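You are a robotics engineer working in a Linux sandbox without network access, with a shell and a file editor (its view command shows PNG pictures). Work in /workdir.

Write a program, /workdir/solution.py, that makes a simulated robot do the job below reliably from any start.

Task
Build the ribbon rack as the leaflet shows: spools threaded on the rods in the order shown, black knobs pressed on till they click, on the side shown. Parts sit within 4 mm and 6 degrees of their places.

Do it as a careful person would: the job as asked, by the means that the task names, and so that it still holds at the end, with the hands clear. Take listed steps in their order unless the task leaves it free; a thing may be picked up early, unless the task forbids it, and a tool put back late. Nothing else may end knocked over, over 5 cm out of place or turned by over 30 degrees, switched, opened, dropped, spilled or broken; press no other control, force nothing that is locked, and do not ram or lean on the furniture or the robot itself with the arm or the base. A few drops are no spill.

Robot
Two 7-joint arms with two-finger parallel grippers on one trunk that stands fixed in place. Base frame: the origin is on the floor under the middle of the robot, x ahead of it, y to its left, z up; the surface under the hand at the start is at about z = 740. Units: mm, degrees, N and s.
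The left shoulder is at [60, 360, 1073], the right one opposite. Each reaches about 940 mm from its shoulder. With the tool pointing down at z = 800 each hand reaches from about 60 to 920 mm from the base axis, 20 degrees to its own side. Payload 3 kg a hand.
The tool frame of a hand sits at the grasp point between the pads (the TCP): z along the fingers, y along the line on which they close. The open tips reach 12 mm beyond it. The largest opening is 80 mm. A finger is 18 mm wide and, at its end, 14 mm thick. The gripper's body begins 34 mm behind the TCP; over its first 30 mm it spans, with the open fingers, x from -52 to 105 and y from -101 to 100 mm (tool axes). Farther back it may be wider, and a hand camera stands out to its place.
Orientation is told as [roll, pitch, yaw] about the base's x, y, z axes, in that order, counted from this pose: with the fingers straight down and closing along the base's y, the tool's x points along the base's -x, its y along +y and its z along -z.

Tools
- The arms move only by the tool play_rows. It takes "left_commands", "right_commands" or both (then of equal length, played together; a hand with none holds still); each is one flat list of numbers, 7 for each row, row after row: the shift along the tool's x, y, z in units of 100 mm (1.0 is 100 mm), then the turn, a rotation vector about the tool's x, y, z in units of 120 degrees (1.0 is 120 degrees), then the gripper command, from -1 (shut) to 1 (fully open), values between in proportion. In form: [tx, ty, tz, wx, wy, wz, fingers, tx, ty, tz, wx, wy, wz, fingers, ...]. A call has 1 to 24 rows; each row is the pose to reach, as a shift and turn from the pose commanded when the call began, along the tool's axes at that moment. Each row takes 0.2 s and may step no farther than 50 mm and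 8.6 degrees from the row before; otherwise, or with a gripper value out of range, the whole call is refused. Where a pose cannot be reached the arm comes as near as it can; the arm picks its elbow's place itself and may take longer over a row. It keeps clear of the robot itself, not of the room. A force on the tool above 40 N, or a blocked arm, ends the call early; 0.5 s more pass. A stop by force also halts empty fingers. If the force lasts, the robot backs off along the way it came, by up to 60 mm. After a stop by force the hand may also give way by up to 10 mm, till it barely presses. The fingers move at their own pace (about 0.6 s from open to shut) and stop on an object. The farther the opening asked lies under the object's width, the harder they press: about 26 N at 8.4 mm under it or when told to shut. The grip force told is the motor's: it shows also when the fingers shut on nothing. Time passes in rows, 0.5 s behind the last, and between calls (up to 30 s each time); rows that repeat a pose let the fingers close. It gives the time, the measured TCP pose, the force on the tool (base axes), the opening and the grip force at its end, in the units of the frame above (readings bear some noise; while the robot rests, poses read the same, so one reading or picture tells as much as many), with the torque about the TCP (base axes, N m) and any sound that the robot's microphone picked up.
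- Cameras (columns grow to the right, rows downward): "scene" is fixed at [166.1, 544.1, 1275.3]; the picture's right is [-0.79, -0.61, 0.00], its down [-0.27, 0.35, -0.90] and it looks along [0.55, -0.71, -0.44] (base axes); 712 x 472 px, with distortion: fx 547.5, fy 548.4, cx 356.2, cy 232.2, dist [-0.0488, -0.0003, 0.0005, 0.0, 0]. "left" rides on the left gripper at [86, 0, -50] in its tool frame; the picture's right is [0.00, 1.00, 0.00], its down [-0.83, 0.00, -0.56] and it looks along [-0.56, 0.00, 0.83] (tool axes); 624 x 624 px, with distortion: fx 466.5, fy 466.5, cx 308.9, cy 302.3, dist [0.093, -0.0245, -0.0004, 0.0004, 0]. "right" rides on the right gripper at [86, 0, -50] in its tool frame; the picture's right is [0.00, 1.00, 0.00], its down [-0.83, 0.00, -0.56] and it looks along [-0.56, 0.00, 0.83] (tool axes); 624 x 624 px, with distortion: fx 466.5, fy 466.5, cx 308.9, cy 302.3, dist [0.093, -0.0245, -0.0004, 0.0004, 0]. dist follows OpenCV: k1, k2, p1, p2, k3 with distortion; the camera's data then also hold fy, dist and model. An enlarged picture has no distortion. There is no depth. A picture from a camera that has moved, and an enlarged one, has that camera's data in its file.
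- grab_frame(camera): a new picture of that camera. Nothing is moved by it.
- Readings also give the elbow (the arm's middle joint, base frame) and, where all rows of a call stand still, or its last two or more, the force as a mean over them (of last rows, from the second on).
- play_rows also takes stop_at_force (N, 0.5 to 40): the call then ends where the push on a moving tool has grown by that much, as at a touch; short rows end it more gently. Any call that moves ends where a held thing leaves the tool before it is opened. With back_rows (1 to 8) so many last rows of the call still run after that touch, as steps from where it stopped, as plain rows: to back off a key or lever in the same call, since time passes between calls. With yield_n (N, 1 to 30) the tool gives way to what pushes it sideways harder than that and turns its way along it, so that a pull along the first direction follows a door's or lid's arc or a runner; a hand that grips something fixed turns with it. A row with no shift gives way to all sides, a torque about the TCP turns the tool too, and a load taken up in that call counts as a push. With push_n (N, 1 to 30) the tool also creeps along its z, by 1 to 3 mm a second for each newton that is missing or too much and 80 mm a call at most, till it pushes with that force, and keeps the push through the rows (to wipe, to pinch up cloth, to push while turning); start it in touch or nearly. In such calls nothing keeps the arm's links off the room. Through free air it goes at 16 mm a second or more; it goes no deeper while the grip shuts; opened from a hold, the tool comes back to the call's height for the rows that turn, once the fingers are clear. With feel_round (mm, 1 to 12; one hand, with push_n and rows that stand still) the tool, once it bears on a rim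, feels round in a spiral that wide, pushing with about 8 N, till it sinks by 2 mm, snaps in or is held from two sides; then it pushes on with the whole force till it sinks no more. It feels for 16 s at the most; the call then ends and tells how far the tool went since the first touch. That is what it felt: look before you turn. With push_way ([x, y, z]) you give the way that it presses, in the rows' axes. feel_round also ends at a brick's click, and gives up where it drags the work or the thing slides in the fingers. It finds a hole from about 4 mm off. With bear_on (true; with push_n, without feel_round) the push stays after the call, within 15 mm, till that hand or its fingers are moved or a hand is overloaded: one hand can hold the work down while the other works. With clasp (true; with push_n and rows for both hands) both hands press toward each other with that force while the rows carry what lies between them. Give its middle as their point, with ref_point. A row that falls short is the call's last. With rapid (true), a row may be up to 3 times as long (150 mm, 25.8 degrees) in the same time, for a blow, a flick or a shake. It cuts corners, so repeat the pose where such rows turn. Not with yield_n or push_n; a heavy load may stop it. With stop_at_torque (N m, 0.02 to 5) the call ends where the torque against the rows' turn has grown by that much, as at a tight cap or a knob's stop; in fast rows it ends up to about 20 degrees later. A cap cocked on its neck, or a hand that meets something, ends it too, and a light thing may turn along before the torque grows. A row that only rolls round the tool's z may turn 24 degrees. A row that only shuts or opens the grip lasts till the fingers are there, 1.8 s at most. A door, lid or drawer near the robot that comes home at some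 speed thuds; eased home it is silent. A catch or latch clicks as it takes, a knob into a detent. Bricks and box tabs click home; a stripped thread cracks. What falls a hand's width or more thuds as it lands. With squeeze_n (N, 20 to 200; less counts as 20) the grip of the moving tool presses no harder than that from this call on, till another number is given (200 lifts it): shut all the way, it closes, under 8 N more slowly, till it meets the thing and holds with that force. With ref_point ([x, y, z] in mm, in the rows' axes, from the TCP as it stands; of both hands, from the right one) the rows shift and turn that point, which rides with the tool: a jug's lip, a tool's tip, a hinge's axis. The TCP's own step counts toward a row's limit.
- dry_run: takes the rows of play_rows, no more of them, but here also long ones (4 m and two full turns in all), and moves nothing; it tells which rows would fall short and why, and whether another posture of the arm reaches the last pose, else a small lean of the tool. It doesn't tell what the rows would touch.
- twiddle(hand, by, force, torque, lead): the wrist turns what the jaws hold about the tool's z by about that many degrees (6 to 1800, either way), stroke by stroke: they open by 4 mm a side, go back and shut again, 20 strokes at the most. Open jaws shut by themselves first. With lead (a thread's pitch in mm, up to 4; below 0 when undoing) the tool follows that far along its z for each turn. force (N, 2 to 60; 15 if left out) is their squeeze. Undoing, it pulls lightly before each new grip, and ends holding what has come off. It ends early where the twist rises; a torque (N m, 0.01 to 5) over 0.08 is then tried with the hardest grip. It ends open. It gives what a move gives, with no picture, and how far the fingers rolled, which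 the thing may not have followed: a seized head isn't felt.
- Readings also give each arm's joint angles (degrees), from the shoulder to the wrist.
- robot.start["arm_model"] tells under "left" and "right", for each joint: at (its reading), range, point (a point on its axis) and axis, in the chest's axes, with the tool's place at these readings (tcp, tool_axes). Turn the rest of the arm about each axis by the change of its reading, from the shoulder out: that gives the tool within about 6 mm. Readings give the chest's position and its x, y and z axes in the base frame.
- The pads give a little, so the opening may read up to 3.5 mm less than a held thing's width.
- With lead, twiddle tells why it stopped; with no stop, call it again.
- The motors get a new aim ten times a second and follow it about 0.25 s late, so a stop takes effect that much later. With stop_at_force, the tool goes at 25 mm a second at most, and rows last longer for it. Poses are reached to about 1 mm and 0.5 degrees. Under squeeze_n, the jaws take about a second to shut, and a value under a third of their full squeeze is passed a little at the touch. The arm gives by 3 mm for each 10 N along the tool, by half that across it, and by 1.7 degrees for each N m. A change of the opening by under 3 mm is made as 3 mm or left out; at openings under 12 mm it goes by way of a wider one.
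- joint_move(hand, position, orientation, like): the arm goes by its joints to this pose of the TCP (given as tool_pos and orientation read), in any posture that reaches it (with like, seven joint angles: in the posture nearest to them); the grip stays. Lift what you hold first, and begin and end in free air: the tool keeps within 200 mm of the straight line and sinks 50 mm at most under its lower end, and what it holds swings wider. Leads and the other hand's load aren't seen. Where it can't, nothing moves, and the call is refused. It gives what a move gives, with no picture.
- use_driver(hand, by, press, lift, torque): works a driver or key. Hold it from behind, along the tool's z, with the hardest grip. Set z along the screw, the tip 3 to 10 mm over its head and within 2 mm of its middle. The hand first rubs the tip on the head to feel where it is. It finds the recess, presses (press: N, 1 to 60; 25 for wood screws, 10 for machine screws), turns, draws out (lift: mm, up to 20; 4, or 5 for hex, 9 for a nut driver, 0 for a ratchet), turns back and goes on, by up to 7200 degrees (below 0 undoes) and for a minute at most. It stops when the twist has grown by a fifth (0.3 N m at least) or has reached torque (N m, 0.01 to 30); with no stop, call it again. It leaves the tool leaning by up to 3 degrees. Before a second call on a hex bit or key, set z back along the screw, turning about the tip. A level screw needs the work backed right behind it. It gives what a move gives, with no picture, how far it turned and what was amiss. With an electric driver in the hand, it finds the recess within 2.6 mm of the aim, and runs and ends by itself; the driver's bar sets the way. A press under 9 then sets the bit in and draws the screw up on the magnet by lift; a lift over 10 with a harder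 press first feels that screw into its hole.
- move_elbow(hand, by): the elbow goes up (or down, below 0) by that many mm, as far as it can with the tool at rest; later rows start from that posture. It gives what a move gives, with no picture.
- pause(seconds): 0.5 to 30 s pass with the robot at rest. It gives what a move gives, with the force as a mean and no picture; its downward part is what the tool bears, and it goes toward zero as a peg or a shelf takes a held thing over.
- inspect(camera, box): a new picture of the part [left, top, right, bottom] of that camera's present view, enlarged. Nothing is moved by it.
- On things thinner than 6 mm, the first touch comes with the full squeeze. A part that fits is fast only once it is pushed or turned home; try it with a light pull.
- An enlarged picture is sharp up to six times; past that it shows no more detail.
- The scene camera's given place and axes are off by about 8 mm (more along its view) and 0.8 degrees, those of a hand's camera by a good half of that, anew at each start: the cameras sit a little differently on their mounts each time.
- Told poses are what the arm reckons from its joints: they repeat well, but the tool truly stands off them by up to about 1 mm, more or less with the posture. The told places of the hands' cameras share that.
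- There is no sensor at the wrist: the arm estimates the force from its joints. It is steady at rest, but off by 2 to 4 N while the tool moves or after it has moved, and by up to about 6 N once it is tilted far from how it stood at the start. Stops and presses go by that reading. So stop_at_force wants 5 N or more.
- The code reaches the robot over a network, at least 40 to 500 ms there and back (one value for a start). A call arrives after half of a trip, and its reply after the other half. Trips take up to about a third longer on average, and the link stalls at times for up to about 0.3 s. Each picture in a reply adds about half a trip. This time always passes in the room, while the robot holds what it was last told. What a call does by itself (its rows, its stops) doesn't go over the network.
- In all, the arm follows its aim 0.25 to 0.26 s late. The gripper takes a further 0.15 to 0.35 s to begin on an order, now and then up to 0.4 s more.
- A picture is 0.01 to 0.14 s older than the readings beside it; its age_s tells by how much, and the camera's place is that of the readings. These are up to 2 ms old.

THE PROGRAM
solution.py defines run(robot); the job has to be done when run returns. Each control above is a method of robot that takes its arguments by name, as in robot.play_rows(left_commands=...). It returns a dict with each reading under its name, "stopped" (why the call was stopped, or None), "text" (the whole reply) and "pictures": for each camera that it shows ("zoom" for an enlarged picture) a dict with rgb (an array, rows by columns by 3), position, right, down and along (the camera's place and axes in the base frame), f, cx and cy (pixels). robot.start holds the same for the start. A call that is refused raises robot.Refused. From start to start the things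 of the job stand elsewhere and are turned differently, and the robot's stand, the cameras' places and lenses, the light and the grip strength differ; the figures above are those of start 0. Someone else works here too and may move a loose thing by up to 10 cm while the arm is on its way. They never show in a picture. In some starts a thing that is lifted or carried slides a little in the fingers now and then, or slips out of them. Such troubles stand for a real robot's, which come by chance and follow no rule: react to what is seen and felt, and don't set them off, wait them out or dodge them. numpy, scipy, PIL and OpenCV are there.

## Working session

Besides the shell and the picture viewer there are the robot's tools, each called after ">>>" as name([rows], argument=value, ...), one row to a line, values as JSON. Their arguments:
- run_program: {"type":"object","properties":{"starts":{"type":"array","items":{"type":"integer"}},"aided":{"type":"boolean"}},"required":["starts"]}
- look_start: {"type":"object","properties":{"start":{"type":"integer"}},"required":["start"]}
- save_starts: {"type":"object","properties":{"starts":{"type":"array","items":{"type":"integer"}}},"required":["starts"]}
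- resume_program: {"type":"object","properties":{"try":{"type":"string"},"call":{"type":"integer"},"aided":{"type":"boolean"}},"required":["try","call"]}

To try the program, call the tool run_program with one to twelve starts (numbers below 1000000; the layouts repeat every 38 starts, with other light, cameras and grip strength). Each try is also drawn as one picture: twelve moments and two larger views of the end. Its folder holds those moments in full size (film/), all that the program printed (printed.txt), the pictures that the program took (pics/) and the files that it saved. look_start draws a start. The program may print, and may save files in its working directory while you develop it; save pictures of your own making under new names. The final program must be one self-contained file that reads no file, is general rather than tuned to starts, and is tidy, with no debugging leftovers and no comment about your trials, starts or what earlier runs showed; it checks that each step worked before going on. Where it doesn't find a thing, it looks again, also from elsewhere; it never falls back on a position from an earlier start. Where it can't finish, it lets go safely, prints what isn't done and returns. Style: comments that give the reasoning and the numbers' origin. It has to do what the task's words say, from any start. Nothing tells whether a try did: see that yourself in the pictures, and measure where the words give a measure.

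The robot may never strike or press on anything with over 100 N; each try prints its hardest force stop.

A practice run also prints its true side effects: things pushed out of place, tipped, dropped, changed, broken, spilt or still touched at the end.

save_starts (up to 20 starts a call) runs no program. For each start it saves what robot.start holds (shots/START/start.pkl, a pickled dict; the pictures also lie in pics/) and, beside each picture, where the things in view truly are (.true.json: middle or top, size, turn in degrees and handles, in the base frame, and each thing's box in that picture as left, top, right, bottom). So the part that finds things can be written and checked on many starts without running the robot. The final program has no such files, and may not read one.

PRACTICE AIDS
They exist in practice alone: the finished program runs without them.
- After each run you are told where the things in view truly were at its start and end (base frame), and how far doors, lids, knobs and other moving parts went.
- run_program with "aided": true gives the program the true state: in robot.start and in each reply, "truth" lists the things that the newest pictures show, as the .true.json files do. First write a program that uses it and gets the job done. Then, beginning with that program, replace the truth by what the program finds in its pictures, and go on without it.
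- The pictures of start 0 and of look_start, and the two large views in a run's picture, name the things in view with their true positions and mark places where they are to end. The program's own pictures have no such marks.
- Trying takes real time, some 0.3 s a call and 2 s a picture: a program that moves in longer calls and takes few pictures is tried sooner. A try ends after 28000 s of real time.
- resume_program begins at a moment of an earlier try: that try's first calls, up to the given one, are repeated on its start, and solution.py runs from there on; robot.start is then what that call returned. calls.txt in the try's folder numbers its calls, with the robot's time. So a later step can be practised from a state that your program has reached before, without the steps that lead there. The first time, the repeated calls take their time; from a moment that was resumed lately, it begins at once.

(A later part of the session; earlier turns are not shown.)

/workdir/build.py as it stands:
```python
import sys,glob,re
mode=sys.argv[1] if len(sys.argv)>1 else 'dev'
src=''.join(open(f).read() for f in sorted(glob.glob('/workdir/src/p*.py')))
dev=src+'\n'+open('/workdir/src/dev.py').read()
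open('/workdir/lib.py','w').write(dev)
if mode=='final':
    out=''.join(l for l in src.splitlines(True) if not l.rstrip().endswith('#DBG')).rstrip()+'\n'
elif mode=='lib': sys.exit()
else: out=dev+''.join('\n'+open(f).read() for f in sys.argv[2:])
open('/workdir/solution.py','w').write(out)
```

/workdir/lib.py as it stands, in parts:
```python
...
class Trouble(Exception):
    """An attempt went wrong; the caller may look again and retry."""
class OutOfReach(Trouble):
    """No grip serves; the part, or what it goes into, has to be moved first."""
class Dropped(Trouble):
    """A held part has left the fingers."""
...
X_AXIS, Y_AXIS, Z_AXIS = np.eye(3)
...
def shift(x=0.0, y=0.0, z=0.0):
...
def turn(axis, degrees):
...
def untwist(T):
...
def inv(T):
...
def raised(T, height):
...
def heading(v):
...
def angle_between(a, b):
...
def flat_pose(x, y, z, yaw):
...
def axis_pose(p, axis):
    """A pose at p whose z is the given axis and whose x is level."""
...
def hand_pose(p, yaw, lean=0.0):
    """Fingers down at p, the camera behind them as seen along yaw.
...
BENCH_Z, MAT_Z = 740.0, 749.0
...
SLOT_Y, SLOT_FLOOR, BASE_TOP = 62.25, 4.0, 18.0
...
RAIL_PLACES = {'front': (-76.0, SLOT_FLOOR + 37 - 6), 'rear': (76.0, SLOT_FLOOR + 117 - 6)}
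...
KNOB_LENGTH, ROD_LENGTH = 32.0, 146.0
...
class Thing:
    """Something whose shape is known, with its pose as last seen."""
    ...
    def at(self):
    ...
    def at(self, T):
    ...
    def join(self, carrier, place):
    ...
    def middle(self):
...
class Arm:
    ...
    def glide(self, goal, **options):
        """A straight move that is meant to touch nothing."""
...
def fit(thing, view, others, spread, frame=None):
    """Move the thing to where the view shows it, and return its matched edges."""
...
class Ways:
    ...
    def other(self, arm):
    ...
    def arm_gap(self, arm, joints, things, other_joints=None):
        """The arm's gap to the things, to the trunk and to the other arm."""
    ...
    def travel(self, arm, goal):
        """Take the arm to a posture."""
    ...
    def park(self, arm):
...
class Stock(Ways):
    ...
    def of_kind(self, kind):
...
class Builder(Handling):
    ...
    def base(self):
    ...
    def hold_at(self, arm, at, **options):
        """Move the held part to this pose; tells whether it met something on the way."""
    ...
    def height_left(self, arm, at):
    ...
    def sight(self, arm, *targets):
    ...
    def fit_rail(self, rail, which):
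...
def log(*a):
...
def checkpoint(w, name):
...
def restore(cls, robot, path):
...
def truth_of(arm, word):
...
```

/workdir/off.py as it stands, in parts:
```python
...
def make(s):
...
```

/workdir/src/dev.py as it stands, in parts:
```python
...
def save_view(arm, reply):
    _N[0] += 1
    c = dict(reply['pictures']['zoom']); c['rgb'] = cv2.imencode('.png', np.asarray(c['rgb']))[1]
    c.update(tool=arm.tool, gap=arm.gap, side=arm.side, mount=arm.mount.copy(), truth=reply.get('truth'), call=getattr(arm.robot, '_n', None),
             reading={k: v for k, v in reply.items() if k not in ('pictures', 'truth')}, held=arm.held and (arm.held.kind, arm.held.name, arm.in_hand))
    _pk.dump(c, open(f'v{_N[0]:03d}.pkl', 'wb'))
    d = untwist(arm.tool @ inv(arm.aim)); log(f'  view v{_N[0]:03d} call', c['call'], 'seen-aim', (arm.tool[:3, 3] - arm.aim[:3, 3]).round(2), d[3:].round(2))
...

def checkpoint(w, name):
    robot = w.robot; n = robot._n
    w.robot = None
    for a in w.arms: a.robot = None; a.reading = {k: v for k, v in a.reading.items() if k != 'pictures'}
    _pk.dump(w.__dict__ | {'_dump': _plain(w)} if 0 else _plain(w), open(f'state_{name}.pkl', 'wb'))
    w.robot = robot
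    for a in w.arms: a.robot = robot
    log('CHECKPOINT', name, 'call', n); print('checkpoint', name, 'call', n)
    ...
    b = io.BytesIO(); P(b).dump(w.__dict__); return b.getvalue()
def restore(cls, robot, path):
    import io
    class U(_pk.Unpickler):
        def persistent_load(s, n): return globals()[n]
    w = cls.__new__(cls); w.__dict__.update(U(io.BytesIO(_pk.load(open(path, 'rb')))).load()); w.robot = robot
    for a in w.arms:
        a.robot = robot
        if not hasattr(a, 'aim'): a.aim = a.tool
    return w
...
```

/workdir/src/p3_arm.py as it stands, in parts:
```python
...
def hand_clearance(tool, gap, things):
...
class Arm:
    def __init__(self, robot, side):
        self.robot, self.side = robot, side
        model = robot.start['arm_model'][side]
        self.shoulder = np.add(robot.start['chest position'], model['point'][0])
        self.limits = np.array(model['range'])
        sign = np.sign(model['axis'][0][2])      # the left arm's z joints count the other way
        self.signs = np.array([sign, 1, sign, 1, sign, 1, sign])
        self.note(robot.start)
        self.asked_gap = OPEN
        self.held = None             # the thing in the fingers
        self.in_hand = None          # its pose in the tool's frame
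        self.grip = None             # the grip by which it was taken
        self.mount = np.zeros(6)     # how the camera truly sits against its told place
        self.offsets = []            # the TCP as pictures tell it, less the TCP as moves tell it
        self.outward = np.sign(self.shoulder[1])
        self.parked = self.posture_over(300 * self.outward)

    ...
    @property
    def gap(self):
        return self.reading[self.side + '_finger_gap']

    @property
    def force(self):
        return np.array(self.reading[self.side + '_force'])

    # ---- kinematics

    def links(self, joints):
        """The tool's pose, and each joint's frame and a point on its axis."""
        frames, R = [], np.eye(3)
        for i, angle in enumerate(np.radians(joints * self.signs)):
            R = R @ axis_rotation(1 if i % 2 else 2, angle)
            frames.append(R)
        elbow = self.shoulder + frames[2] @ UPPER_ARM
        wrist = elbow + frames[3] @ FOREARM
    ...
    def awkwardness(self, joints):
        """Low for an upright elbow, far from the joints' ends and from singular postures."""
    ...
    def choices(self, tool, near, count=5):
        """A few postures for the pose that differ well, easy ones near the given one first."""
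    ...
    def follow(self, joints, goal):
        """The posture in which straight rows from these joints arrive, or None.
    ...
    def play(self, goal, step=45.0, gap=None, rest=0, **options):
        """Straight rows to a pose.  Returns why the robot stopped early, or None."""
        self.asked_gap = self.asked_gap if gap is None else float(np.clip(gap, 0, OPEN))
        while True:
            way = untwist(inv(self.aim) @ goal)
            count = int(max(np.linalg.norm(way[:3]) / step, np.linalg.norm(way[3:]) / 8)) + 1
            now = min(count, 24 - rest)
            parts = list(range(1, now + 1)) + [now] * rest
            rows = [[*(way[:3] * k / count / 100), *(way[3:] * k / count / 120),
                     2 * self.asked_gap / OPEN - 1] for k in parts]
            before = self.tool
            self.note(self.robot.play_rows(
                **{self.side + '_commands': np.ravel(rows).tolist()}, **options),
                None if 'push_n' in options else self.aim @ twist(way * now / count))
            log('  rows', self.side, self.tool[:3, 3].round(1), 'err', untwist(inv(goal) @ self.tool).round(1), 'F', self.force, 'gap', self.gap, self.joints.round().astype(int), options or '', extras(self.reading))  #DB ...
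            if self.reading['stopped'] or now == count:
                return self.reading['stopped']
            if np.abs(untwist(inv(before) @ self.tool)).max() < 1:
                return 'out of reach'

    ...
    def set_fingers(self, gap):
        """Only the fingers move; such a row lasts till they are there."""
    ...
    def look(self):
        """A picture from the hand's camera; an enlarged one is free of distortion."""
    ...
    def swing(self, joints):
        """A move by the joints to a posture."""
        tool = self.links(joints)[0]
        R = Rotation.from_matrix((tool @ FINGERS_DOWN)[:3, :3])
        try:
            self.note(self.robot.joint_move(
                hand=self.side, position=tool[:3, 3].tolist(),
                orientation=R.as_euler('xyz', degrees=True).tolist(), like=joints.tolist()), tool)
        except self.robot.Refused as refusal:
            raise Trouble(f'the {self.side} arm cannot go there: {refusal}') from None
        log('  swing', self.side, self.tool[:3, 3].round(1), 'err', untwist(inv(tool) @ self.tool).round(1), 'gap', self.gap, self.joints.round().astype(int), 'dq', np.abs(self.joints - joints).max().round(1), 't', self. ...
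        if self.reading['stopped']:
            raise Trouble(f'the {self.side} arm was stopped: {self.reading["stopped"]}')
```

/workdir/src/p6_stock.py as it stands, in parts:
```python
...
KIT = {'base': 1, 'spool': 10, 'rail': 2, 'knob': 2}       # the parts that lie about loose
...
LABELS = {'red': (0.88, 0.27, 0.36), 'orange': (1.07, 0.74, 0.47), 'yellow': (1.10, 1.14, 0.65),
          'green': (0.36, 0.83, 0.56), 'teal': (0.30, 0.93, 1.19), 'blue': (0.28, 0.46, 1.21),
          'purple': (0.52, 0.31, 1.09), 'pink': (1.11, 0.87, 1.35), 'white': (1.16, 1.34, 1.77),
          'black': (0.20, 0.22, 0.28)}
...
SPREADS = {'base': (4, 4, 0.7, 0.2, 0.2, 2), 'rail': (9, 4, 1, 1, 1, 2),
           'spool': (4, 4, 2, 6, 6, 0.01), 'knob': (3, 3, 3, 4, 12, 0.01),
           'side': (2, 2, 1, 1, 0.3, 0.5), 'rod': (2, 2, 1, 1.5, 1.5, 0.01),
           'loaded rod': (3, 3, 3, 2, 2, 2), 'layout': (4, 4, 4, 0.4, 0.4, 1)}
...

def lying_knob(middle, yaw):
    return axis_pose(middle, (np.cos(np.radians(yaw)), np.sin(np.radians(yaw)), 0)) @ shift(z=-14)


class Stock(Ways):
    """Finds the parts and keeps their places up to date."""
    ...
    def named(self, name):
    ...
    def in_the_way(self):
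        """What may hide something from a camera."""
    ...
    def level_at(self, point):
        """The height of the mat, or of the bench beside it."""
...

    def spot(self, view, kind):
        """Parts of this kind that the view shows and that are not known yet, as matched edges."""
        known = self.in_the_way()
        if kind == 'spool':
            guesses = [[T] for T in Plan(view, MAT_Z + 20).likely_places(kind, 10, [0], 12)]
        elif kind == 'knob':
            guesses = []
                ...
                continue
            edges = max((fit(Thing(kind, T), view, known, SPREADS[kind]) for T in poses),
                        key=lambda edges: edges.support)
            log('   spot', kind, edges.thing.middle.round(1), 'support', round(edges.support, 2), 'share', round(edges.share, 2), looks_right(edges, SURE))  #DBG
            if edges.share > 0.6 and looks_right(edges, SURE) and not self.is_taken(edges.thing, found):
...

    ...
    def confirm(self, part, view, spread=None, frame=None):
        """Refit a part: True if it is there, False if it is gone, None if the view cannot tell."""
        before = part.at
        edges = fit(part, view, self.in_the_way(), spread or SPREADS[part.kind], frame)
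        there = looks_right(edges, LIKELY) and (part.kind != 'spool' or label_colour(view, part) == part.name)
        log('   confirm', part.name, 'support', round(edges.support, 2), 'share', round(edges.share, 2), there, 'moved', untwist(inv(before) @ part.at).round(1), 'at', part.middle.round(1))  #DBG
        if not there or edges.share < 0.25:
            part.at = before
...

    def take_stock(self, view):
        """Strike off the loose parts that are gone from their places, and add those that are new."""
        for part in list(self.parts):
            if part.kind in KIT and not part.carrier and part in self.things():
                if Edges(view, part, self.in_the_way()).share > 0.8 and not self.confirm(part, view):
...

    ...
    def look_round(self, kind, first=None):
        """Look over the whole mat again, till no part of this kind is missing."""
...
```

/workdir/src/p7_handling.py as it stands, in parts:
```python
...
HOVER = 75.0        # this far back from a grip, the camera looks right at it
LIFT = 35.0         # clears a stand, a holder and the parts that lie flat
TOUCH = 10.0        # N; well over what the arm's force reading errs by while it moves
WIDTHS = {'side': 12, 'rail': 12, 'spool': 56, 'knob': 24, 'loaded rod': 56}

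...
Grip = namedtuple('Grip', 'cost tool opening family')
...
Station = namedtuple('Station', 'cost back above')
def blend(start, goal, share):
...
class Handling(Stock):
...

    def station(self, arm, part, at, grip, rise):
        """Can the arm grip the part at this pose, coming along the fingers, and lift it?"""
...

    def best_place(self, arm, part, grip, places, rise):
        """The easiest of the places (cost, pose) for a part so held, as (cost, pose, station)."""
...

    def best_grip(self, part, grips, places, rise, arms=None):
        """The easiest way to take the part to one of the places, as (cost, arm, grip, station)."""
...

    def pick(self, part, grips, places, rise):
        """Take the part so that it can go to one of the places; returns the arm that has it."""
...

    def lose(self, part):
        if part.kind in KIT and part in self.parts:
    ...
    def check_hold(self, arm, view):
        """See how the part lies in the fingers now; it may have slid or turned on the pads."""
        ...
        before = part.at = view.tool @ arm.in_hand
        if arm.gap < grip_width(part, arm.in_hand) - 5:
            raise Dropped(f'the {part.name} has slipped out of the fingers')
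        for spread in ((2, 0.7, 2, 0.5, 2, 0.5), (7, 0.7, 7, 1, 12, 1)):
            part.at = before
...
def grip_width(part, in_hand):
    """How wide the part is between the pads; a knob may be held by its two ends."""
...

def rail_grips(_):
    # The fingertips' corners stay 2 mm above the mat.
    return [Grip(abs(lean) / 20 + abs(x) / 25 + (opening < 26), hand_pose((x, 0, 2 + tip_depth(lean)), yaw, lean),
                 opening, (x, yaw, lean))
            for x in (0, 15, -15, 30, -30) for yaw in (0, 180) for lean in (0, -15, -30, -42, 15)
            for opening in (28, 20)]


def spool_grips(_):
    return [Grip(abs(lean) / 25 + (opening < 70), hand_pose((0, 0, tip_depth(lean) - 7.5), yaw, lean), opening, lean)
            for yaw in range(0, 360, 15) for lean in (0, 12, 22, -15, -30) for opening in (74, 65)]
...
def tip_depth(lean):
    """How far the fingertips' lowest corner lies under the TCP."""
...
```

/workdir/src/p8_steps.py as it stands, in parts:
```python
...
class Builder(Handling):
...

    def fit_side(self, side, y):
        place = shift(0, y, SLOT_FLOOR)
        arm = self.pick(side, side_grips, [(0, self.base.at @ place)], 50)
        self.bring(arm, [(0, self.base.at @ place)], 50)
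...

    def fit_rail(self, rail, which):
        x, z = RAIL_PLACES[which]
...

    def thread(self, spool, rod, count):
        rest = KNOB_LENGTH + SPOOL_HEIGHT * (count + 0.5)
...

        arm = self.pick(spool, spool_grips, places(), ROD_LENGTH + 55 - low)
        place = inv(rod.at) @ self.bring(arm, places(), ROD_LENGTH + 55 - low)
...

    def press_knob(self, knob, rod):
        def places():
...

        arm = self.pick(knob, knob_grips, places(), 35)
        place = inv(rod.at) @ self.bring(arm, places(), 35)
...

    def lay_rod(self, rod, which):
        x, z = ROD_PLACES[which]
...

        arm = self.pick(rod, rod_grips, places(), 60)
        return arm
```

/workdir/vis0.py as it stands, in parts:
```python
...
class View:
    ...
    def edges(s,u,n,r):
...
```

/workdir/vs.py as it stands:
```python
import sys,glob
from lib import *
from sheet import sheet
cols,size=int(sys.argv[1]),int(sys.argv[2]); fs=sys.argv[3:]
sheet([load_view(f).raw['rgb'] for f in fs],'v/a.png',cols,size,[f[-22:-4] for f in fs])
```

```bash
cd /workdir && python3 - <<'E'
p='src/p7_handling.py'; s=open(p).read()
s=s.replace("for lean in (0, -15, -30, -42, 15)","for lean in (0, 14, 26, -15, -30, -42)")
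open(p,'w').write(s)
E
python3 build.py lib; cat > f1.py <<'E'
import sys,time
from off import *
for s in map(int,sys.argv[1:]):
    w=make(s); M=w.mat.at; B0=inv(M)@w.base.at; turned=abs(heading(B0[:3,0]))>45
    for side,y in zip(w.of_kind('side'),(SLOT_Y,-SLOT_Y)): side.join(w.base,shift(0,y,4))
    w.base.at=M@flat_pose(-49,0,0,-90 if turned else 0)
    row=[]; t=time.time()
    for name,(px,pz) in RAIL_PLACES.items():
        places=[(0,w.base.at@shift(px,0,pz)@turn('z',a)) for a in (90,-90)]
        for r in w.of_kind('rail'):
            c,arm,g,_=w.best_grip(r,rail_grips(r),places,35)
            row.append(f"{name[0]}:{c:.1f}{arm.side[0]+str(g.family).replace(' ','') if arm else ''}")
    print(s,M[:2,3].round(),' '.join(row),round(time.time()-t),flush=True)
E
(python3 f1.py $(seq 0 2 37) > /tmp/a.txt & python3 f1.py $(seq 1 2 37) > /tmp/b.txt; wait); sort -n /tmp/a.txt /tmp/b.txt
```

```text
0 [ 795. -140.] f:2.1l(-15,0,0) f:1.0r(0,0,0) r:3.7r(-30,0,14) r:2.3r(0,0,0) 3
1 [757. -31.] f:1.0l(0,0,0) f:1.0r(0,0,0) r:3.6l(-15,0,14) r:2.4r(0,0,0) 2
2 [790. -43.] f:1.0l(0,0,0) f:1.0r(0,0,0) r:7.3l(-30,180,-30) r:4.1r(-15,0,14) 2
3 [795. -90.] f:1.2l(0,0,0) f:0.6r(0,180,0) r:inf r:2.0r(0,180,14) 1
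4 [795. -90.] f:inf f:1.0r(0,0,0) r:inf r:3.1r(0,0,14) 2
5 [799. -34.] f:1.0l(0,0,0) f:1.0r(0,0,0) r:inf r:5.4r(-15,0,26) 2
6 [745.  10.] f:2.7l(-15,0,0) f:1.0r(0,0,0) r:3.4l(-15,0,0) r:2.7r(0,0,14) 3
7 [750.  13.] f:1.0l(0,0,0) f:1.0r(0,0,0) r:2.5l(-15,0,0) r:2.8r(0,0,14) 2
8 [791.  56.] f:1.0l(0,0,0) f:1.0r(0,0,0) r:3.6l(0,0,14) r:inf 2
9 [793.  68.] f:4.0l(15,0,0) f:inf r:6.4l(15,0,26) r:inf 2
10 [795.  10.] f:1.0l(0,0,0) f:1.0r(0,0,0) r:5.6l(-15,0,26) r:6.3r(-30,0,26) 2
11 [748.   2.] f:1.0l(0,0,0) f:1.0r(0,0,0) r:2.7l(0,0,14) r:2.7r(0,0,14) 2
12 [745.  10.] f:3.2l(-30,0,-15) f:inf r:2.0l(-30,180,0) r:2.4r(-15,0,14) 2
13 [753.   7.] f:1.0l(0,0,0) f:2.8r(0,180,0) r:2.7l(0,0,14) r:4.3r(30,180,0) 3
14 [ 738. -142.] f:2.3l(-15,0,0) f:0.4r(0,0,0) r:3.8r(-15,0,14) r:0.9r(0,180,0) 2
15 [750.   5.] f:1.0l(0,0,0) f:1.0r(0,0,0) r:2.7l(0,0,14) r:2.7r(0,0,14) 2
16 [742. -38.] f:2.6l(-15,0,0) f:1.3r(0,180,0) r:3.1r(-15,0,0) r:1.9r(0,180,0) 3
17 [784.  51.] f:inf f:1.0r(0,0,0) r:inf r:6.9r(-30,180,-30) 2
18 [795. -90.] f:inf f:0.7r(0,180,0) r:6.2r(-30,0,14) r:2.9r(0,0,14) 3
19 [795.  60.] f:1.0l(0,0,0) f:1.0r(0,0,0) r:4.0l(-15,0,14) r:inf 2
20 [795.  60.] f:1.0l(0,0,0) f:0.8r(0,0,0) r:4.0l(-15,0,14) r:inf 2
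21 [795. -40.] f:3.7l(0,0,14) f:inf r:2.3l(-15,0,14) r:6.3l(30,0,-42) 2
22 [754.  14.] f:1.0l(0,0,0) f:1.0r(0,0,0) r:2.7l(0,0,14) r:2.9r(0,0,14) 2
23 [795. -40.] f:0.1l(0,0,0) f:1.0r(0,0,0) r:6.0l(30,0,-42) r:5.2r(0,0,26) 3
24 [795.  10.] f:1.0l(0,0,0) f:1.0r(0,0,0) r:5.6l(-15,0,26) r:6.3r(-30,0,26) 2
25 [795. -40.] f:1.0l(0,0,0) f:1.0r(0,0,0) r:inf r:4.6r(0,0,26) 2
26 [795. -40.] f:3.7l(0,0,14) f:inf r:2.3l(-15,0,14) r:2.3r(-15,0,14) 2
27 [793.  54.] f:2.3l(0,180,0) f:1.0r(0,0,0) r:5.1l(15,180,14) r:inf 2
28 [790. -97.] f:inf f:1.0r(0,0,0) r:inf r:2.8r(0,0,14) 2
29 [790. -36.] f:1.0l(0,0,0) f:1.0r(0,0,0) r:inf r:4.2r(-15,0,14) 2
30 [745.  10.] f:0.0l(0,0,0) f:1.0r(0,0,0) r:1.3l(0,0,0) r:2.7r(0,0,14) 2
31 [745. -90.] f:1.0l(0,0,0) f:1.0r(0,0,0) r:3.1r(-15,0,14) r:1.6r(0,0,0) 3
32 [ 735. -132.] f:1.0l(0,0,0) f:1.2r(0,0,0) r:2.3r(-15,0,0) r:1.8r(0,0,0) 3
33 [745. -90.] f:inf f:inf r:5.2l(-30,0,14) r:inf 1
34 [746. -91.] f:1.0l(0,0,0) f:inf r:3.0r(0,180,-15) r:inf 2
35 [795.  10.] f:1.0l(0,0,0) f:1.0r(0,0,0) r:5.6l(-15,0,26) r:6.3r(-30,0,26) 2
36 [738. -44.] f:1.0l(0,0,0) f:1.0r(0,0,0) r:2.9l(0,0,14) r:1.6r(0,0,0) 2
37 [ 745. -140.] f:1.0l(0,0,0) f:0.3r(0,0,0) r:2.5r(0,0,14) r:0.9r(0,0,0) 2
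```

```bash
cd /workdir && python3 - <<'E'
p='src/p7_handling.py'; s=open(p).read()
a=s.index('def rail_grips'); b=s.index('def spool_grips')
s=s[:a]+'''def rail_grips(_):
    # The fingertips stay 2 mm above the mat, or above a stand that the rail lies close to.
    return [Grip(abs(lean) / 20 + abs(x) / 25 + (opening < 26) + (tips > 2) * 3,
                 hand_pose((x, 0, tips + tip_depth(lean)), yaw, lean), opening, (x, yaw, lean))
            for x in (0, 15, -15, 30, -30) for yaw in (0, 180)
            for lean in (0, 14, 26, -15, -30, -42)
            for opening, tips in ((28, 2), (20, 2), (24, 14.2))]


'''+s[b:]
open(p,'w').write(s)
p='src/p6_stock.py'; s=open(p).read()
s=s.replace("if not there or edges.share < 0.25:","if not there or len(edges.points) < 30:")
open(p,'w').write(s)
E
cat > x6.py <<'E'
def run(robot):
    w=restore(Builder,robot,'/workdir/runs/015_start2/state_sides.pkl')
    rail=min(w.of_kind('rail'),key=lambda r:r.middle[1])
    arm,place=w.fit_rail(rail,'rear')
    log([ (untwist(s.place)).round(2) for s in w.named('side')], truth_of(arm,'rail side'))
    checkpoint(w,'rail_hover')
    T=w.base.at@place
    for d in [(0,0,0),(1,0,0),(-1,0,0),(1.6,0,0),(-1.6,0,0),(0,1.3,0),(0,-1.3,0),(0,2.2,0),(0,-2.2,0),(0,0,0.8),(0,0,0)]:
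        G=shift(d[0],d[1])@T@turn('z',d[2])
        w.hold_at(arm,raised(G,17),step=8)
        st=w.hold_at(arm,raised(G,-4),step=2,stop_at_force=10)
        log('RAIL',d,'left',round(w.height_left(arm,T),1),untwist(inv(T)@arm.tool@arm.in_hand).round(1),truth_of(arm,'rail side base'))
        if d==(0,0,0): w.sight(arm)
        arm.glide(raised(arm.tool,16),step=8)
E
python3 build.py dev x6.py
```

```text
(no output)
```

>>> resume_program(try="015_start2", call=53, aided=true)

```text
start 2: the program crashed; ended at 105 s after 7 calls; force stops 0; side effects: none; picture: runs/016_start2/film.png
truly, at the start (base frame, mm): ribbon rack base middle [765.0, -43.0, 758.0], turned -89.0 degrees; notched rack side middle [788.0, 95.0, 811.0], turned -89.0 degrees; cross rail middle [793.0, 147.0, 759.0], turned -1.0 degrees; ribbon rod middle [609.0, 65.0, 822.0], turned -89.0 degrees; small red ribbon spool middle [760.0, -301.0, 759.0], turned -89.0 degrees; small orange ribbon spool middle [715.0, 222.0, 759.0], turned 9.0 degrees; small yellow ribbon spool middle [633.0, -276.0, 759.0], turned 94.0 degrees; small green ribbon spool middle [610.0, 184.0, 759.0], turned 49.0 degrees; small teal ribbon spool middle [854.0, -300.0, 759.0], turned -89.0 degrees; notched rack side middle [792.0, -181.0, 811.0], turned -89.0 degrees; cross rail middle [797.0, -233.0, 759.0], turned 3.0 degrees; ribbon rod middle [611.0, -155.0, 822.0], turned -89.0 degrees; small blue ribbon spool middle [848.0, 216.0, 759.0], turned -89.0 degrees; small purple ribbon spool middle [650.0, -360.0, 759.0], turned 175.0 degrees; small pink ribbon spool middle [620.0, 286.0, 759.0], turned 92.0 degrees; small white ribbon spool middle [738.0, -389.0, 759.0], turned 124.0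 degrees
truly, at the end (base frame, mm): ribbon rack base middle [740.0, -43.0, 758.0], turned -89.0 degrees; notched rack side middle [739.0, 19.0, 815.0], turned -89.0 degrees; cross rail middle [793.0, 147.0, 759.0], turned -1.0 degrees; ribbon rod middle [609.0, 65.0, 822.0], turned -89.0 degrees; small red ribbon spool middle [760.0, -301.0, 759.0], turned -89.0 degrees; small orange ribbon spool middle [715.0, 222.0, 759.0], turned 9.0 degrees; small yellow ribbon spool middle [633.0, -276.0, 759.0], turned 94.0 degrees; small green ribbon spool middle [610.0, 184.0, 759.0], turned 49.0 degrees; small teal ribbon spool middle [854.0, -300.0, 759.0], turned -89.0 degrees; notched rack side middle [793.0, -181.0, 811.0], turned -89.0 degrees; cross rail middle [797.0, -233.0, 759.0], turned 3.0 degrees; ribbon rod middle [611.0, -155.0, 822.0], turned -89.0 degrees; small blue ribbon spool middle [848.0, 216.0, 759.0], turned -89.0 degrees; small purple ribbon spool middle [650.0, -360.0, 759.0], turned 175.0 degrees; small pink ribbon spool middle [620.0, 286.0, 759.0], turned 92.0 degrees; small white ribbon spool middle [738.0, -389.0, 759.0], turned 124.0 degrees
Traceback (most recent call last):
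  File "solution.py", line 1618, in run
    arm,place=w.fit_rail(rail,'rear')
              ~~~~~~~~~~^^^^^^^^^^^^^
  File "solution.py", line 1490, in fit_rail
    arm = self.pick(rail, rail_grips, places, 35)
  File "solution.py", line 1345, in pick
    raise Trouble(f'the fingers met something on their way to the {part.name}')
<run_path>.Trouble: the fingers met something on their way to the rail
```

```bash
cd /workdir && python3 - <<'E'
p='src/dev.py'; s=open(p).read()
s=s.replace("robot = w.robot; n = robot._n\n","robot = w.robot; n = w.ncalls = _PRE[0] + robot._n - 1\n")
s=s.replace("def checkpoint(","_PRE = [0]\ndef checkpoint(")
s=s.replace("def restore(cls, robot, path):","def restore(cls, robot, path, pre=None):")
s=s.replace("    for a in w.arms:\n        a.robot = robot\n        if not","    _PRE[0] = pre or getattr(w, 'ncalls', 0)\n    for a in w.arms:\n        a.robot = robot\n        if not")
s=s.replace("call=getattr(arm.robot, '_n', None)","call=_PRE[0] + getattr(arm.robot, '_n', 0) - 1")
open(p,'w').write(s)
E
sed -i "s#state_sides.pkl')#state_sides.pkl',81)#" x6.py; python3 build.py dev x6.py
```

```text
(no output)
```

>>> resume_program(try="015_start2", call=81, aided=true)

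```text
start 2: the program crashed; ended at 150 s after 7 calls; force stops 0; side effects: none; picture: runs/017_start2/film.png
truly, at the start (base frame, mm): ribbon rack base middle [765.0, -43.0, 758.0], turned -89.0 degrees; notched rack side middle [788.0, 95.0, 811.0], turned -89.0 degrees; cross rail middle [793.0, 147.0, 759.0], turned -1.0 degrees; ribbon rod middle [609.0, 65.0, 822.0], turned -89.0 degrees; small red ribbon spool middle [760.0, -301.0, 759.0], turned -89.0 degrees; small orange ribbon spool middle [715.0, 222.0, 759.0], turned 9.0 degrees; small yellow ribbon spool middle [633.0, -276.0, 759.0], turned 94.0 degrees; small green ribbon spool middle [610.0, 184.0, 759.0], turned 49.0 degrees; small teal ribbon spool middle [854.0, -300.0, 759.0], turned -89.0 degrees; notched rack side middle [792.0, -181.0, 811.0], turned -89.0 degrees; cross rail middle [797.0, -233.0, 759.0], turned 3.0 degrees; ribbon rod middle [611.0, -155.0, 822.0], turned -89.0 degrees; small blue ribbon spool middle [848.0, 216.0, 759.0], turned -89.0 degrees; small purple ribbon spool middle [650.0, -360.0, 759.0], turned 175.0 degrees; small pink ribbon spool middle [620.0, 286.0, 759.0], turned 92.0 degrees; small white ribbon spool middle [738.0, -389.0, 759.0], turned 124.0 degrees
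truly, at the end (base frame, mm): ribbon rack base middle [740.0, -43.0, 758.0], turned -89.0 degrees; notched rack side middle [739.0, 19.0, 815.0], turned -89.0 degrees; cross rail middle [793.0, 147.0, 759.0], turned -1.0 degrees; ribbon rod middle [609.0, 65.0, 822.0], turned -89.0 degrees; small red ribbon spool middle [760.0, -301.0, 759.0], turned -89.0 degrees; small orange ribbon spool middle [715.0, 222.0, 759.0], turned 9.0 degrees; small yellow ribbon spool middle [633.0, -276.0, 759.0], turned 94.0 degrees; small green ribbon spool middle [610.0, 184.0, 759.0], turned 49.0 degrees; small teal ribbon spool middle [854.0, -300.0, 759.0], turned -89.0 degrees; notched rack side middle [742.0, -106.0, 815.0], turned -89.0 degrees; cross rail middle [713.0, -210.0, 759.0], turned 3.0 degrees; ribbon rod middle [611.0, -155.0, 822.0], turned -89.0 degrees; small blue ribbon spool middle [848.0, 216.0, 759.0], turned -89.0 degrees; small purple ribbon spool middle [650.0, -360.0, 759.0], turned 175.0 degrees; small pink ribbon spool middle [620.0, 286.0, 759.0], turned 92.0 degrees; small white ribbon spool middle [738.0, -389.0, 759.0], turned 124.0 degrees
Traceback (most recent call last):
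  File "solution.py", line 1620, in run
    arm,place=w.fit_rail(rail,'rear')
              ~~~~~~~~~~^^^^^^^^^^^^^
  File "solution.py", line 1490, in fit_rail
    arm = self.pick(rail, rail_grips, places, 35)
  File "solution.py", line 1345, in pick
    raise Trouble(f'the fingers met something on their way to the {part.name}')
<run_path>.Trouble: the fingers met something on their way to the rail
```

```bash
cd /workdir && cut -c1-260 runs/017_start2/log.txt; python3 vs.py 1 600 runs/017_start2/v001.pkl
```

```text
pick rail right cost 6.84 grip (-15, 0, 14) [-15.   0.  28.   0. 166.   0.] t 136.4
  fingers right 24 -> 24.1 grip 0.0 F [ 1.1 -1.8 -0.7] 
  swing right [ 769.8 -177.3  940.2] err [-0.1  0.  -0.2 -0.2 -0.1  0. ] gap 24.1 [12 37  4 87 -6 50 17] dq 0.4 t 142.0 
  swing right [ 764.4 -234.8  847.9] err [ 0.2 -0.6  0.3 -0.2 -0.   0. ] gap 24.1 [  3  40   7  99 -13  28  17] dq 0.6 t 144.2 
  view v001 call 85 seen-aim [-0.19  0.06 -0.23] [ 0.13 -0.    0.02]
   confirm rail support 0.88 share 1.0 True moved [ 1.6  0.4 -1.   0.2 -1.2  0.1] at [ 798.8 -232.7  756.4]
    ratio [0.88 0.26 0.36]
   confirm red support 0.9 share 0.82 True moved [-0.3  0.2 -0.3  0.1  0.5 -0. ] at [ 759.7 -301.2  758.8]
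   confirm rail support 0.89 share 1.0 True moved [ 0.4  0.  -0.5  0.  -0.2 -0. ] at [ 799.2 -232.6  755.9]
    ratio [0.32 0.95 1.18]
   confirm teal support 0.91 share 1.0 True moved [ 0.6 -0.3 -0.4 -0.1 -0.3 -0. ] at [ 853.9 -300.2  758.9]
  rows right [ 771.7 -233.9  817.1] err [ 0.2  0.1 -0.2 -0.1 -0.1  0.1] F [ 0.1  1.2 -1.5] gap 24.1 [  4  44   6  97 -14  24  18]  
  rows right [ 780.9 -233.2  783.3] err [  0.2   0.3 -10.1  -0.1  -0.1   0.1] F [-1.2 -0.5  0. ] gap 24.1 [  5  50   6  93 -14  23  18] {'stop_at_force': 10.0} {'stopped': 'stopped in row 2 (right hand): the force on the tool changed by as much as was asked; t
  rows right [ 760.6 -234.   855.7] err [ 0.2  0.3 -0.2  0.  -0.1 -0. ] F [-0.1 -1.9 -1.4] gap 24.1 [  4  38   7 101 -13  26  17]  
```

View /workdir/v/a.png

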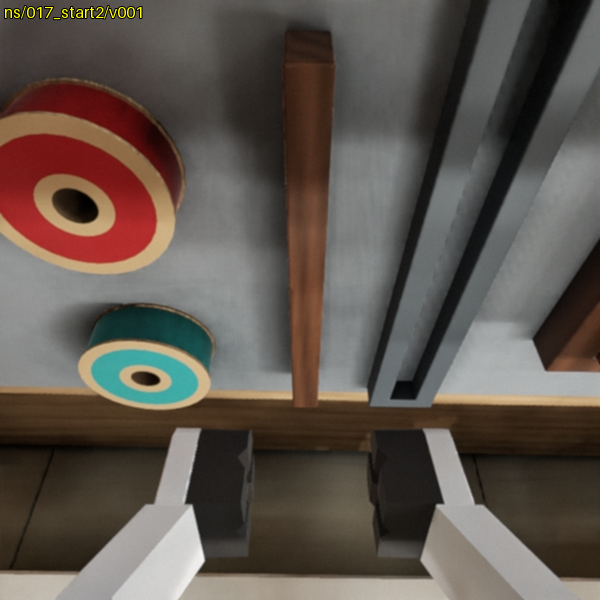

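```bash
cd /workdir && python3 - <<'E'
p='src/p6_stock.py'; s=open(p).read()
s=s.replace('''            edges = max((fit(Thing(kind, T), view, known, SPREADS[kind]) for T in poses),
                        key=lambda edges: edges.support)
''','''            edges = self.rest(max((fit(Thing(kind, T), view, known, SPREADS[kind]) for T in poses),
                                  key=lambda edges: edges.support), known)
''')
s=s.replace('''    def spot(self, view, kind):''','''    def rest(self, edges, others):
        """One view tells height poorly, so a loose part that nearly lies flat is taken to."""
        part = edges.thing
        if part.kind not in KIT or part.carrier:
            return edges
        x, y, _ = part.middle
        level, up = self.level_at(part.middle), part.at[:3, 2]
        if part.kind == 'knob' and abs(up[2]) < 0.7:
            flat = raised(lying_knob((x, y, level), heading(up)), 12)
        elif part.kind == 'knob':
            flat = axis_pose((x, y, level + KNOB_LENGTH * (up[2] < 0)), Z_AXIS * up[2])
        else:
            flat = flat_pose(x, y, level + 10 * (part.kind == 'spool'), heading(part.at[:3, 0]))
        twin = Thing(part.kind, flat)
        if (angle_between(up, flat[:3, 2]) > (12 if part.kind == 'knob' else 5)
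                or abs(twin.middle[2] - part.middle[2]) > 6):
            return edges
        rested = fit(twin, edges.view, [other for other in others if other is not part],
                     (3, 3, 0.25, 0.15, 0.15, 3), shift(*twin.middle))
        if rested.support < edges.support - 0.1:
            return edges
        part.at, rested.thing = twin.at, part
        return rested

    def spot(self, view, kind):''')
s=s.replace('''        edges = fit(part, view, self.in_the_way(), spread or SPREADS[part.kind], frame)
''','''        edges = fit(part, view, self.in_the_way(), spread or SPREADS[part.kind], frame)
        edges = self.rest(edges, self.in_the_way())
''')
s=s.replace('''    def take_stock(self, view):
        """Strike off the loose parts that are gone from their places, and add those that are new."""
        for part in list(self.parts):
            if part.kind in KIT and not part.carrier and part in self.things():''','''    def take_stock(self, view, *but):
        """Strike off the loose parts that are gone from their places, and add those that are new."""
        for part in list(self.parts):
            if part.kind in KIT and not part.carrier and part in self.things(*but):''')
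s=s.replace('''def lying_knob(middle, yaw):
    return axis_pose(middle, (np.cos(np.radians(yaw)), np.sin(np.radians(yaw)), 0)) @ shift(z=-14)''','''def lying_knob(middle, yaw):
    """The flange is a little smaller than the head, so the axis dips toward it."""
    dip = np.radians(2.5)
    axis = np.cos(np.radians(yaw)), np.sin(np.radians(yaw)), -dip
    return axis_pose(middle, axis) @ shift(z=-KNOB_LENGTH / 2)''')
s=s.replace("flat = raised(lying_knob((x, y, level), heading(up)), 12)","flat = lying_knob((x, y, level + 11.7), heading(up))")
open(p,'w').write(s)

p='src/p3_arm.py'; s=open(p).read()
s=s.replace('''            if self.reading['stopped'] or now == count:''','''            self.check_grip()
            if self.reading['stopped'] or now == count:''')
s=s.replace('''        if self.reading['stopped']:
            raise Trouble(f'the {self.side} arm was stopped''','''        self.check_grip()
        if self.reading['stopped']:
            raise Trouble(f'the {self.side} arm was stopped''')
s=s.replace('''    # ---- kinematics
''','''    def check_grip(self):
        """The fingers shut further when what they held has gone."""
        if self.held and self.gap < self.held_gap - 5:
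            raise Dropped(f'the {self.held.name} has slipped out of the {self.side} hand')

    # ---- kinematics
''')
s=s.replace('''        self.grip = None ''','''        self.held_gap = 0.0          # the opening when the fingers had shut on it
        self.grip = None ''')
open(p,'w').write(s)

p='src/p7_handling.py'; s=open(p).read()
a=s.index('    def pick('); b=s.index('    def lose(')
s=s[:a]+'''    def pick(self, part, arm, grip, station):
        """Take the part and lift it."""
        log('pick', part.name, arm.side, 'grip', grip.family, untwist(grip.tool).round(), grip.opening, 't', arm.reading['t'])  #DBG
        self.park(self.other(arm))
        if abs(arm.gap - grip.opening) > 3:
            arm.set_fingers(grip.opening)
        self.travel(arm, station.back)
        # Someone may move things at any time, so look on arrival and again just short of the part.
        for back in (CLOSE, 0):
            view, planned = arm.look(), part.at @ grip.tool
            if not self.confirm(part, view):
                self.lose(part)
                self.take_stock(view)
                raise Trouble(f'the {part.name} is not where it was')
            self.take_stock(view, part)
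            # A fit is free to turn a round thing about its axis, but the grip must not follow.
            tool = part.at @ grip.tool
            if (np.abs(untwist(inv(planned) @ tool)).max() > 10
                    or self.hand_gap(part, tool, grip.opening, [tool @ shift(z=-HOVER)]) < 0.5):
                raise Trouble(f'the {part.name} does not lie as it seemed to')
            if arm.play(tool @ shift(z=-back), step=25, stop_at_force=TOUCH, rest=1):
                raise Trouble(f'the fingers met something on their way to the {part.name}')
        arm.in_hand = inv(arm.tool) @ part.at
        arm.set_fingers(0)
        # The pads give, so the opening reads up to 3.5 mm under the width.
        if not -4.5 < arm.gap - grip_width(part, arm.in_hand) < 1.5:
            arm.set_fingers(grip.opening)
            raise Trouble(f'the fingers did not shut squarely on the {part.name}')
        arm.held, arm.grip, arm.held_gap = part, grip, arm.gap
        arm.glide(raised(arm.tool, LIFT), step=12)
        self.check_hold(arm, arm.look())

'''+s[b:]
s=s.replace('''        if arm.gap < grip_width(part, arm.in_hand) - 5:
            raise Dropped(f'the {part.name} has slipped out of the fingers')
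''','')
s=s.replace('''LIFT = 35.0 ''','''CLOSE = 40.0        # and from here the fingertips are still above the parts that lie flat
LIFT = 35.0 ''')
a=s.index('    def station('); b=s.index('    def best_place(')
s=s[:a]+'''    def hand_gap(self, part, tool, opening, ends):
        """The hand's least gap to other things, up to 15 mm, on straight ways from a grip."""
        rest = [thing for thing in self.things(part) if thing.kind not in ('mat', 'bench')]
        gap = 15.0
        for share, end in itertools.product((0, 0.2, 0.4, 0.7, 1), ends):
            if gap > 0:
                gap = min(gap, hand_clearance(blend(tool, end, share), opening, rest))
        return gap

    def station(self, arm, part, at, grip, rise):
        """Can the arm grip the part at this pose, coming along the fingers, and lift it?"""
        tool, things = at @ grip.tool, self.things(part)
        ends = tool @ shift(z=-HOVER), raised(tool, rise)
        ground = [thing for thing in things if thing.kind in ('mat', 'bench')]
        if hand_clearance(tool, grip.opening, ground + [Thing(part.kind, at)]) < 1.2:
            return None
        postures = list(arm.choices(tool, arm.joints, 3))
        gap = self.hand_gap(part, tool, grip.opening, ends) if postures else 0
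        for joints in postures if gap > 2 else ():
            way = [arm.follow(joints, end) for end in ends]
            if all(q is not None and self.arm_gap(arm, q, things, self.other(arm).parked) > 8
                   for q in [joints] + way):
                cost = np.mean([arm.awkwardness(q) for q in [joints] + way]) + 3 * (1 - gap / 15) ** 2
                return Station(cost, *way)
        return None

'''+s[b:]
s=s.replace('''    def lose(self, part):''','''    def fetch(self, name, grips, places, rise):
        """Get a loose part of this name into a hand that can take it to one of the places."""
        for arm in self.arms:
            if arm.held:
                return arm
        kind = 'spool' if name in LABELS else name
        if kind in KIT and not self.loose(name):
            self.look_round(kind)
        options = [(*self.best_grip(part, grips(part), places, rise), part) for part in self.loose(name)]
        if not options:
            raise Trouble(f'no {name} is to be seen')
        cost, arm, grip, station, part = min(options, key=lambda option: option[0])
        if arm is None:
            raise OutOfReach(f'no grip takes the {name} to its place')
        log('cost', round(cost, 2))  #DBG
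        self.pick(part, arm, grip, station)
        return arm

    def loose(self, name):
        return [part for part in self.named(name) if not part.carrier]

    def recover(self, trouble):
        """Get the hands clear after trouble, and give up the place of a part that fell."""
        for arm in self.arms:
            if arm.held and arm.gap < arm.held_gap - 5:
                self.lose(arm.held)
                arm.held = None
            if arm.held:
                arm.play(raised(arm.tool, 25), step=10, stop_at_force=2 * TOUCH)
            elif hand_clearance(arm.tool, arm.gap, self.things()) < 25:
                arm.play(arm.tool @ shift(z=-CLOSE), step=15, stop_at_force=2 * TOUCH)

    def persist(self, step, *args):
        """Repeat a step, which checks its own result, till it is done."""
        for _ in range(TRIES):
            try:
                return step(*args)
            except Trouble as trouble:
                print(f'Trying again: {trouble}.')
                log('TROUBLE', trouble)  #DBG
                last = trouble
            self.recover(last)
        raise last

    def lose(self, part):''')
s=s.replace("WIDTHS = ","TRIES = 6\nWIDTHS = ")
open(p,'w').write(s)

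p='src/p8_steps.py'; s=open(p).read()
s=s.replace("def fit_side(self, side, y):","def fit_side(self, y):").replace("arm = self.pick(side, side_grips, [(0, self.base.at @ place)], 50)","arm = self.fetch('side', side_grips, [(0, self.base.at @ place)], 50)\n        side = arm.held")
s=s.replace("def fit_rail(self, rail, which):","def fit_rail(self, which):").replace("self.pick(rail, rail_grips","self.fetch('rail', rail_grips")
s=s.replace("def thread(self, spool, rod, count):","def thread(self, colour, rod, count):").replace("arm = self.pick(spool, spool_grips, places(), ROD_LENGTH + 55 - low)","arm = self.fetch(colour, spool_grips, places(), ROD_LENGTH + 55 - low)\n        spool = arm.held")
s=s.replace("def press_knob(self, knob, rod):","def press_knob(self, rod):").replace("arm = self.pick(knob, knob_grips, places(), 35)","arm = self.fetch('knob', knob_grips, places(), 35)\n        knob = arm.held")
s=s.replace("def lay_rod(self, rod, which):","def lay_rod(self, which):").replace("self.pick(rod, rod_grips","self.fetch('loaded rod', rod_grips")
open(p,'w').write(s)
s=open('x6.py').read()
s=s.replace("    rail=min(w.of_kind('rail'),key=lambda r:r.middle[1])\n    arm,place=w.fit_rail(rail,'rear')","    for r in w.of_kind('rail'): r.at=flat_pose(*r.at[:2,3],MAT_Z,heading(r.at[:3,0]))\n    arm,place=w.persist(w.fit_rail,'rear')")
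open('x6.py','w').write(s)
E
python3 build.py dev x6.py
```

```text
(no output)
```

>>> resume_program(try="015_start2", call=81, aided=true)

```text
start 2: the program ran to its end; ended at 263 s after 71 calls; force stops 0; side effects: ribbon rail is still touched; picture: runs/018_start2/film.png
truly, at the start (base frame, mm): ribbon rack base middle [765.0, -43.0, 758.0], turned -89.0 degrees; notched rack side middle [788.0, 95.0, 811.0], turned -89.0 degrees; cross rail middle [793.0, 147.0, 759.0], turned -1.0 degrees; ribbon rod middle [609.0, 65.0, 822.0], turned -89.0 degrees; small red ribbon spool middle [760.0, -301.0, 759.0], turned -89.0 degrees; small orange ribbon spool middle [715.0, 222.0, 759.0], turned 9.0 degrees; small yellow ribbon spool middle [633.0, -276.0, 759.0], turned 94.0 degrees; small green ribbon spool middle [610.0, 184.0, 759.0], turned 49.0 degrees; small teal ribbon spool middle [854.0, -300.0, 759.0], turned -89.0 degrees; notched rack side middle [792.0, -181.0, 811.0], turned -89.0 degrees; cross rail middle [797.0, -233.0, 759.0], turned 3.0 degrees; ribbon rod middle [611.0, -155.0, 822.0], turned -89.0 degrees; small blue ribbon spool middle [848.0, 216.0, 759.0], turned -89.0 degrees; small purple ribbon spool middle [650.0, -360.0, 759.0], turned 175.0 degrees; small pink ribbon spool middle [620.0, 286.0, 759.0], turned 92.0 degrees; small white ribbon spool middle [738.0, -389.0, 759.0], turned 124.0 degrees
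truly, at the end (base frame, mm): ribbon rack base middle [741.0, -44.0, 758.0], turned -89.0 degrees; notched rack side middle [740.0, 19.0, 815.0], turned -89.0 degrees; cross rail middle [817.0, -44.0, 897.0], turned -90.0 degrees; ribbon rod middle [609.0, 65.0, 822.0], turned -89.0 degrees; small red ribbon spool middle [760.0, -301.0, 759.0], turned -89.0 degrees; small orange ribbon spool middle [715.0, 222.0, 759.0], turned 9.0 degrees; small yellow ribbon spool middle [633.0, -276.0, 759.0], turned 94.0 degrees; small green ribbon spool middle [610.0, 184.0, 759.0], turned 49.0 degrees; small teal ribbon spool middle [854.0, -300.0, 759.0], turned -89.0 degrees; notched rack side middle [742.0, -106.0, 815.0], turned -89.0 degrees; cross rail middle [712.0, -210.0, 759.0], turned 3.0 degrees; ribbon rod middle [611.0, -155.0, 822.0], turned -89.0 degrees; small blue ribbon spool middle [848.0, 216.0, 759.0], turned -89.0 degrees; small purple ribbon spool middle [650.0, -361.0, 759.0], turned 175.0 degrees; small pink ribbon spool middle [620.0, 286.0, 759.0], turned 92.0 degrees; small white ribbon spool middle [738.0, -389.0, 759.0], turned 124.0 degrees
Trying again: the rail is not where it was.
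checkpoint rail_hover call 106
```

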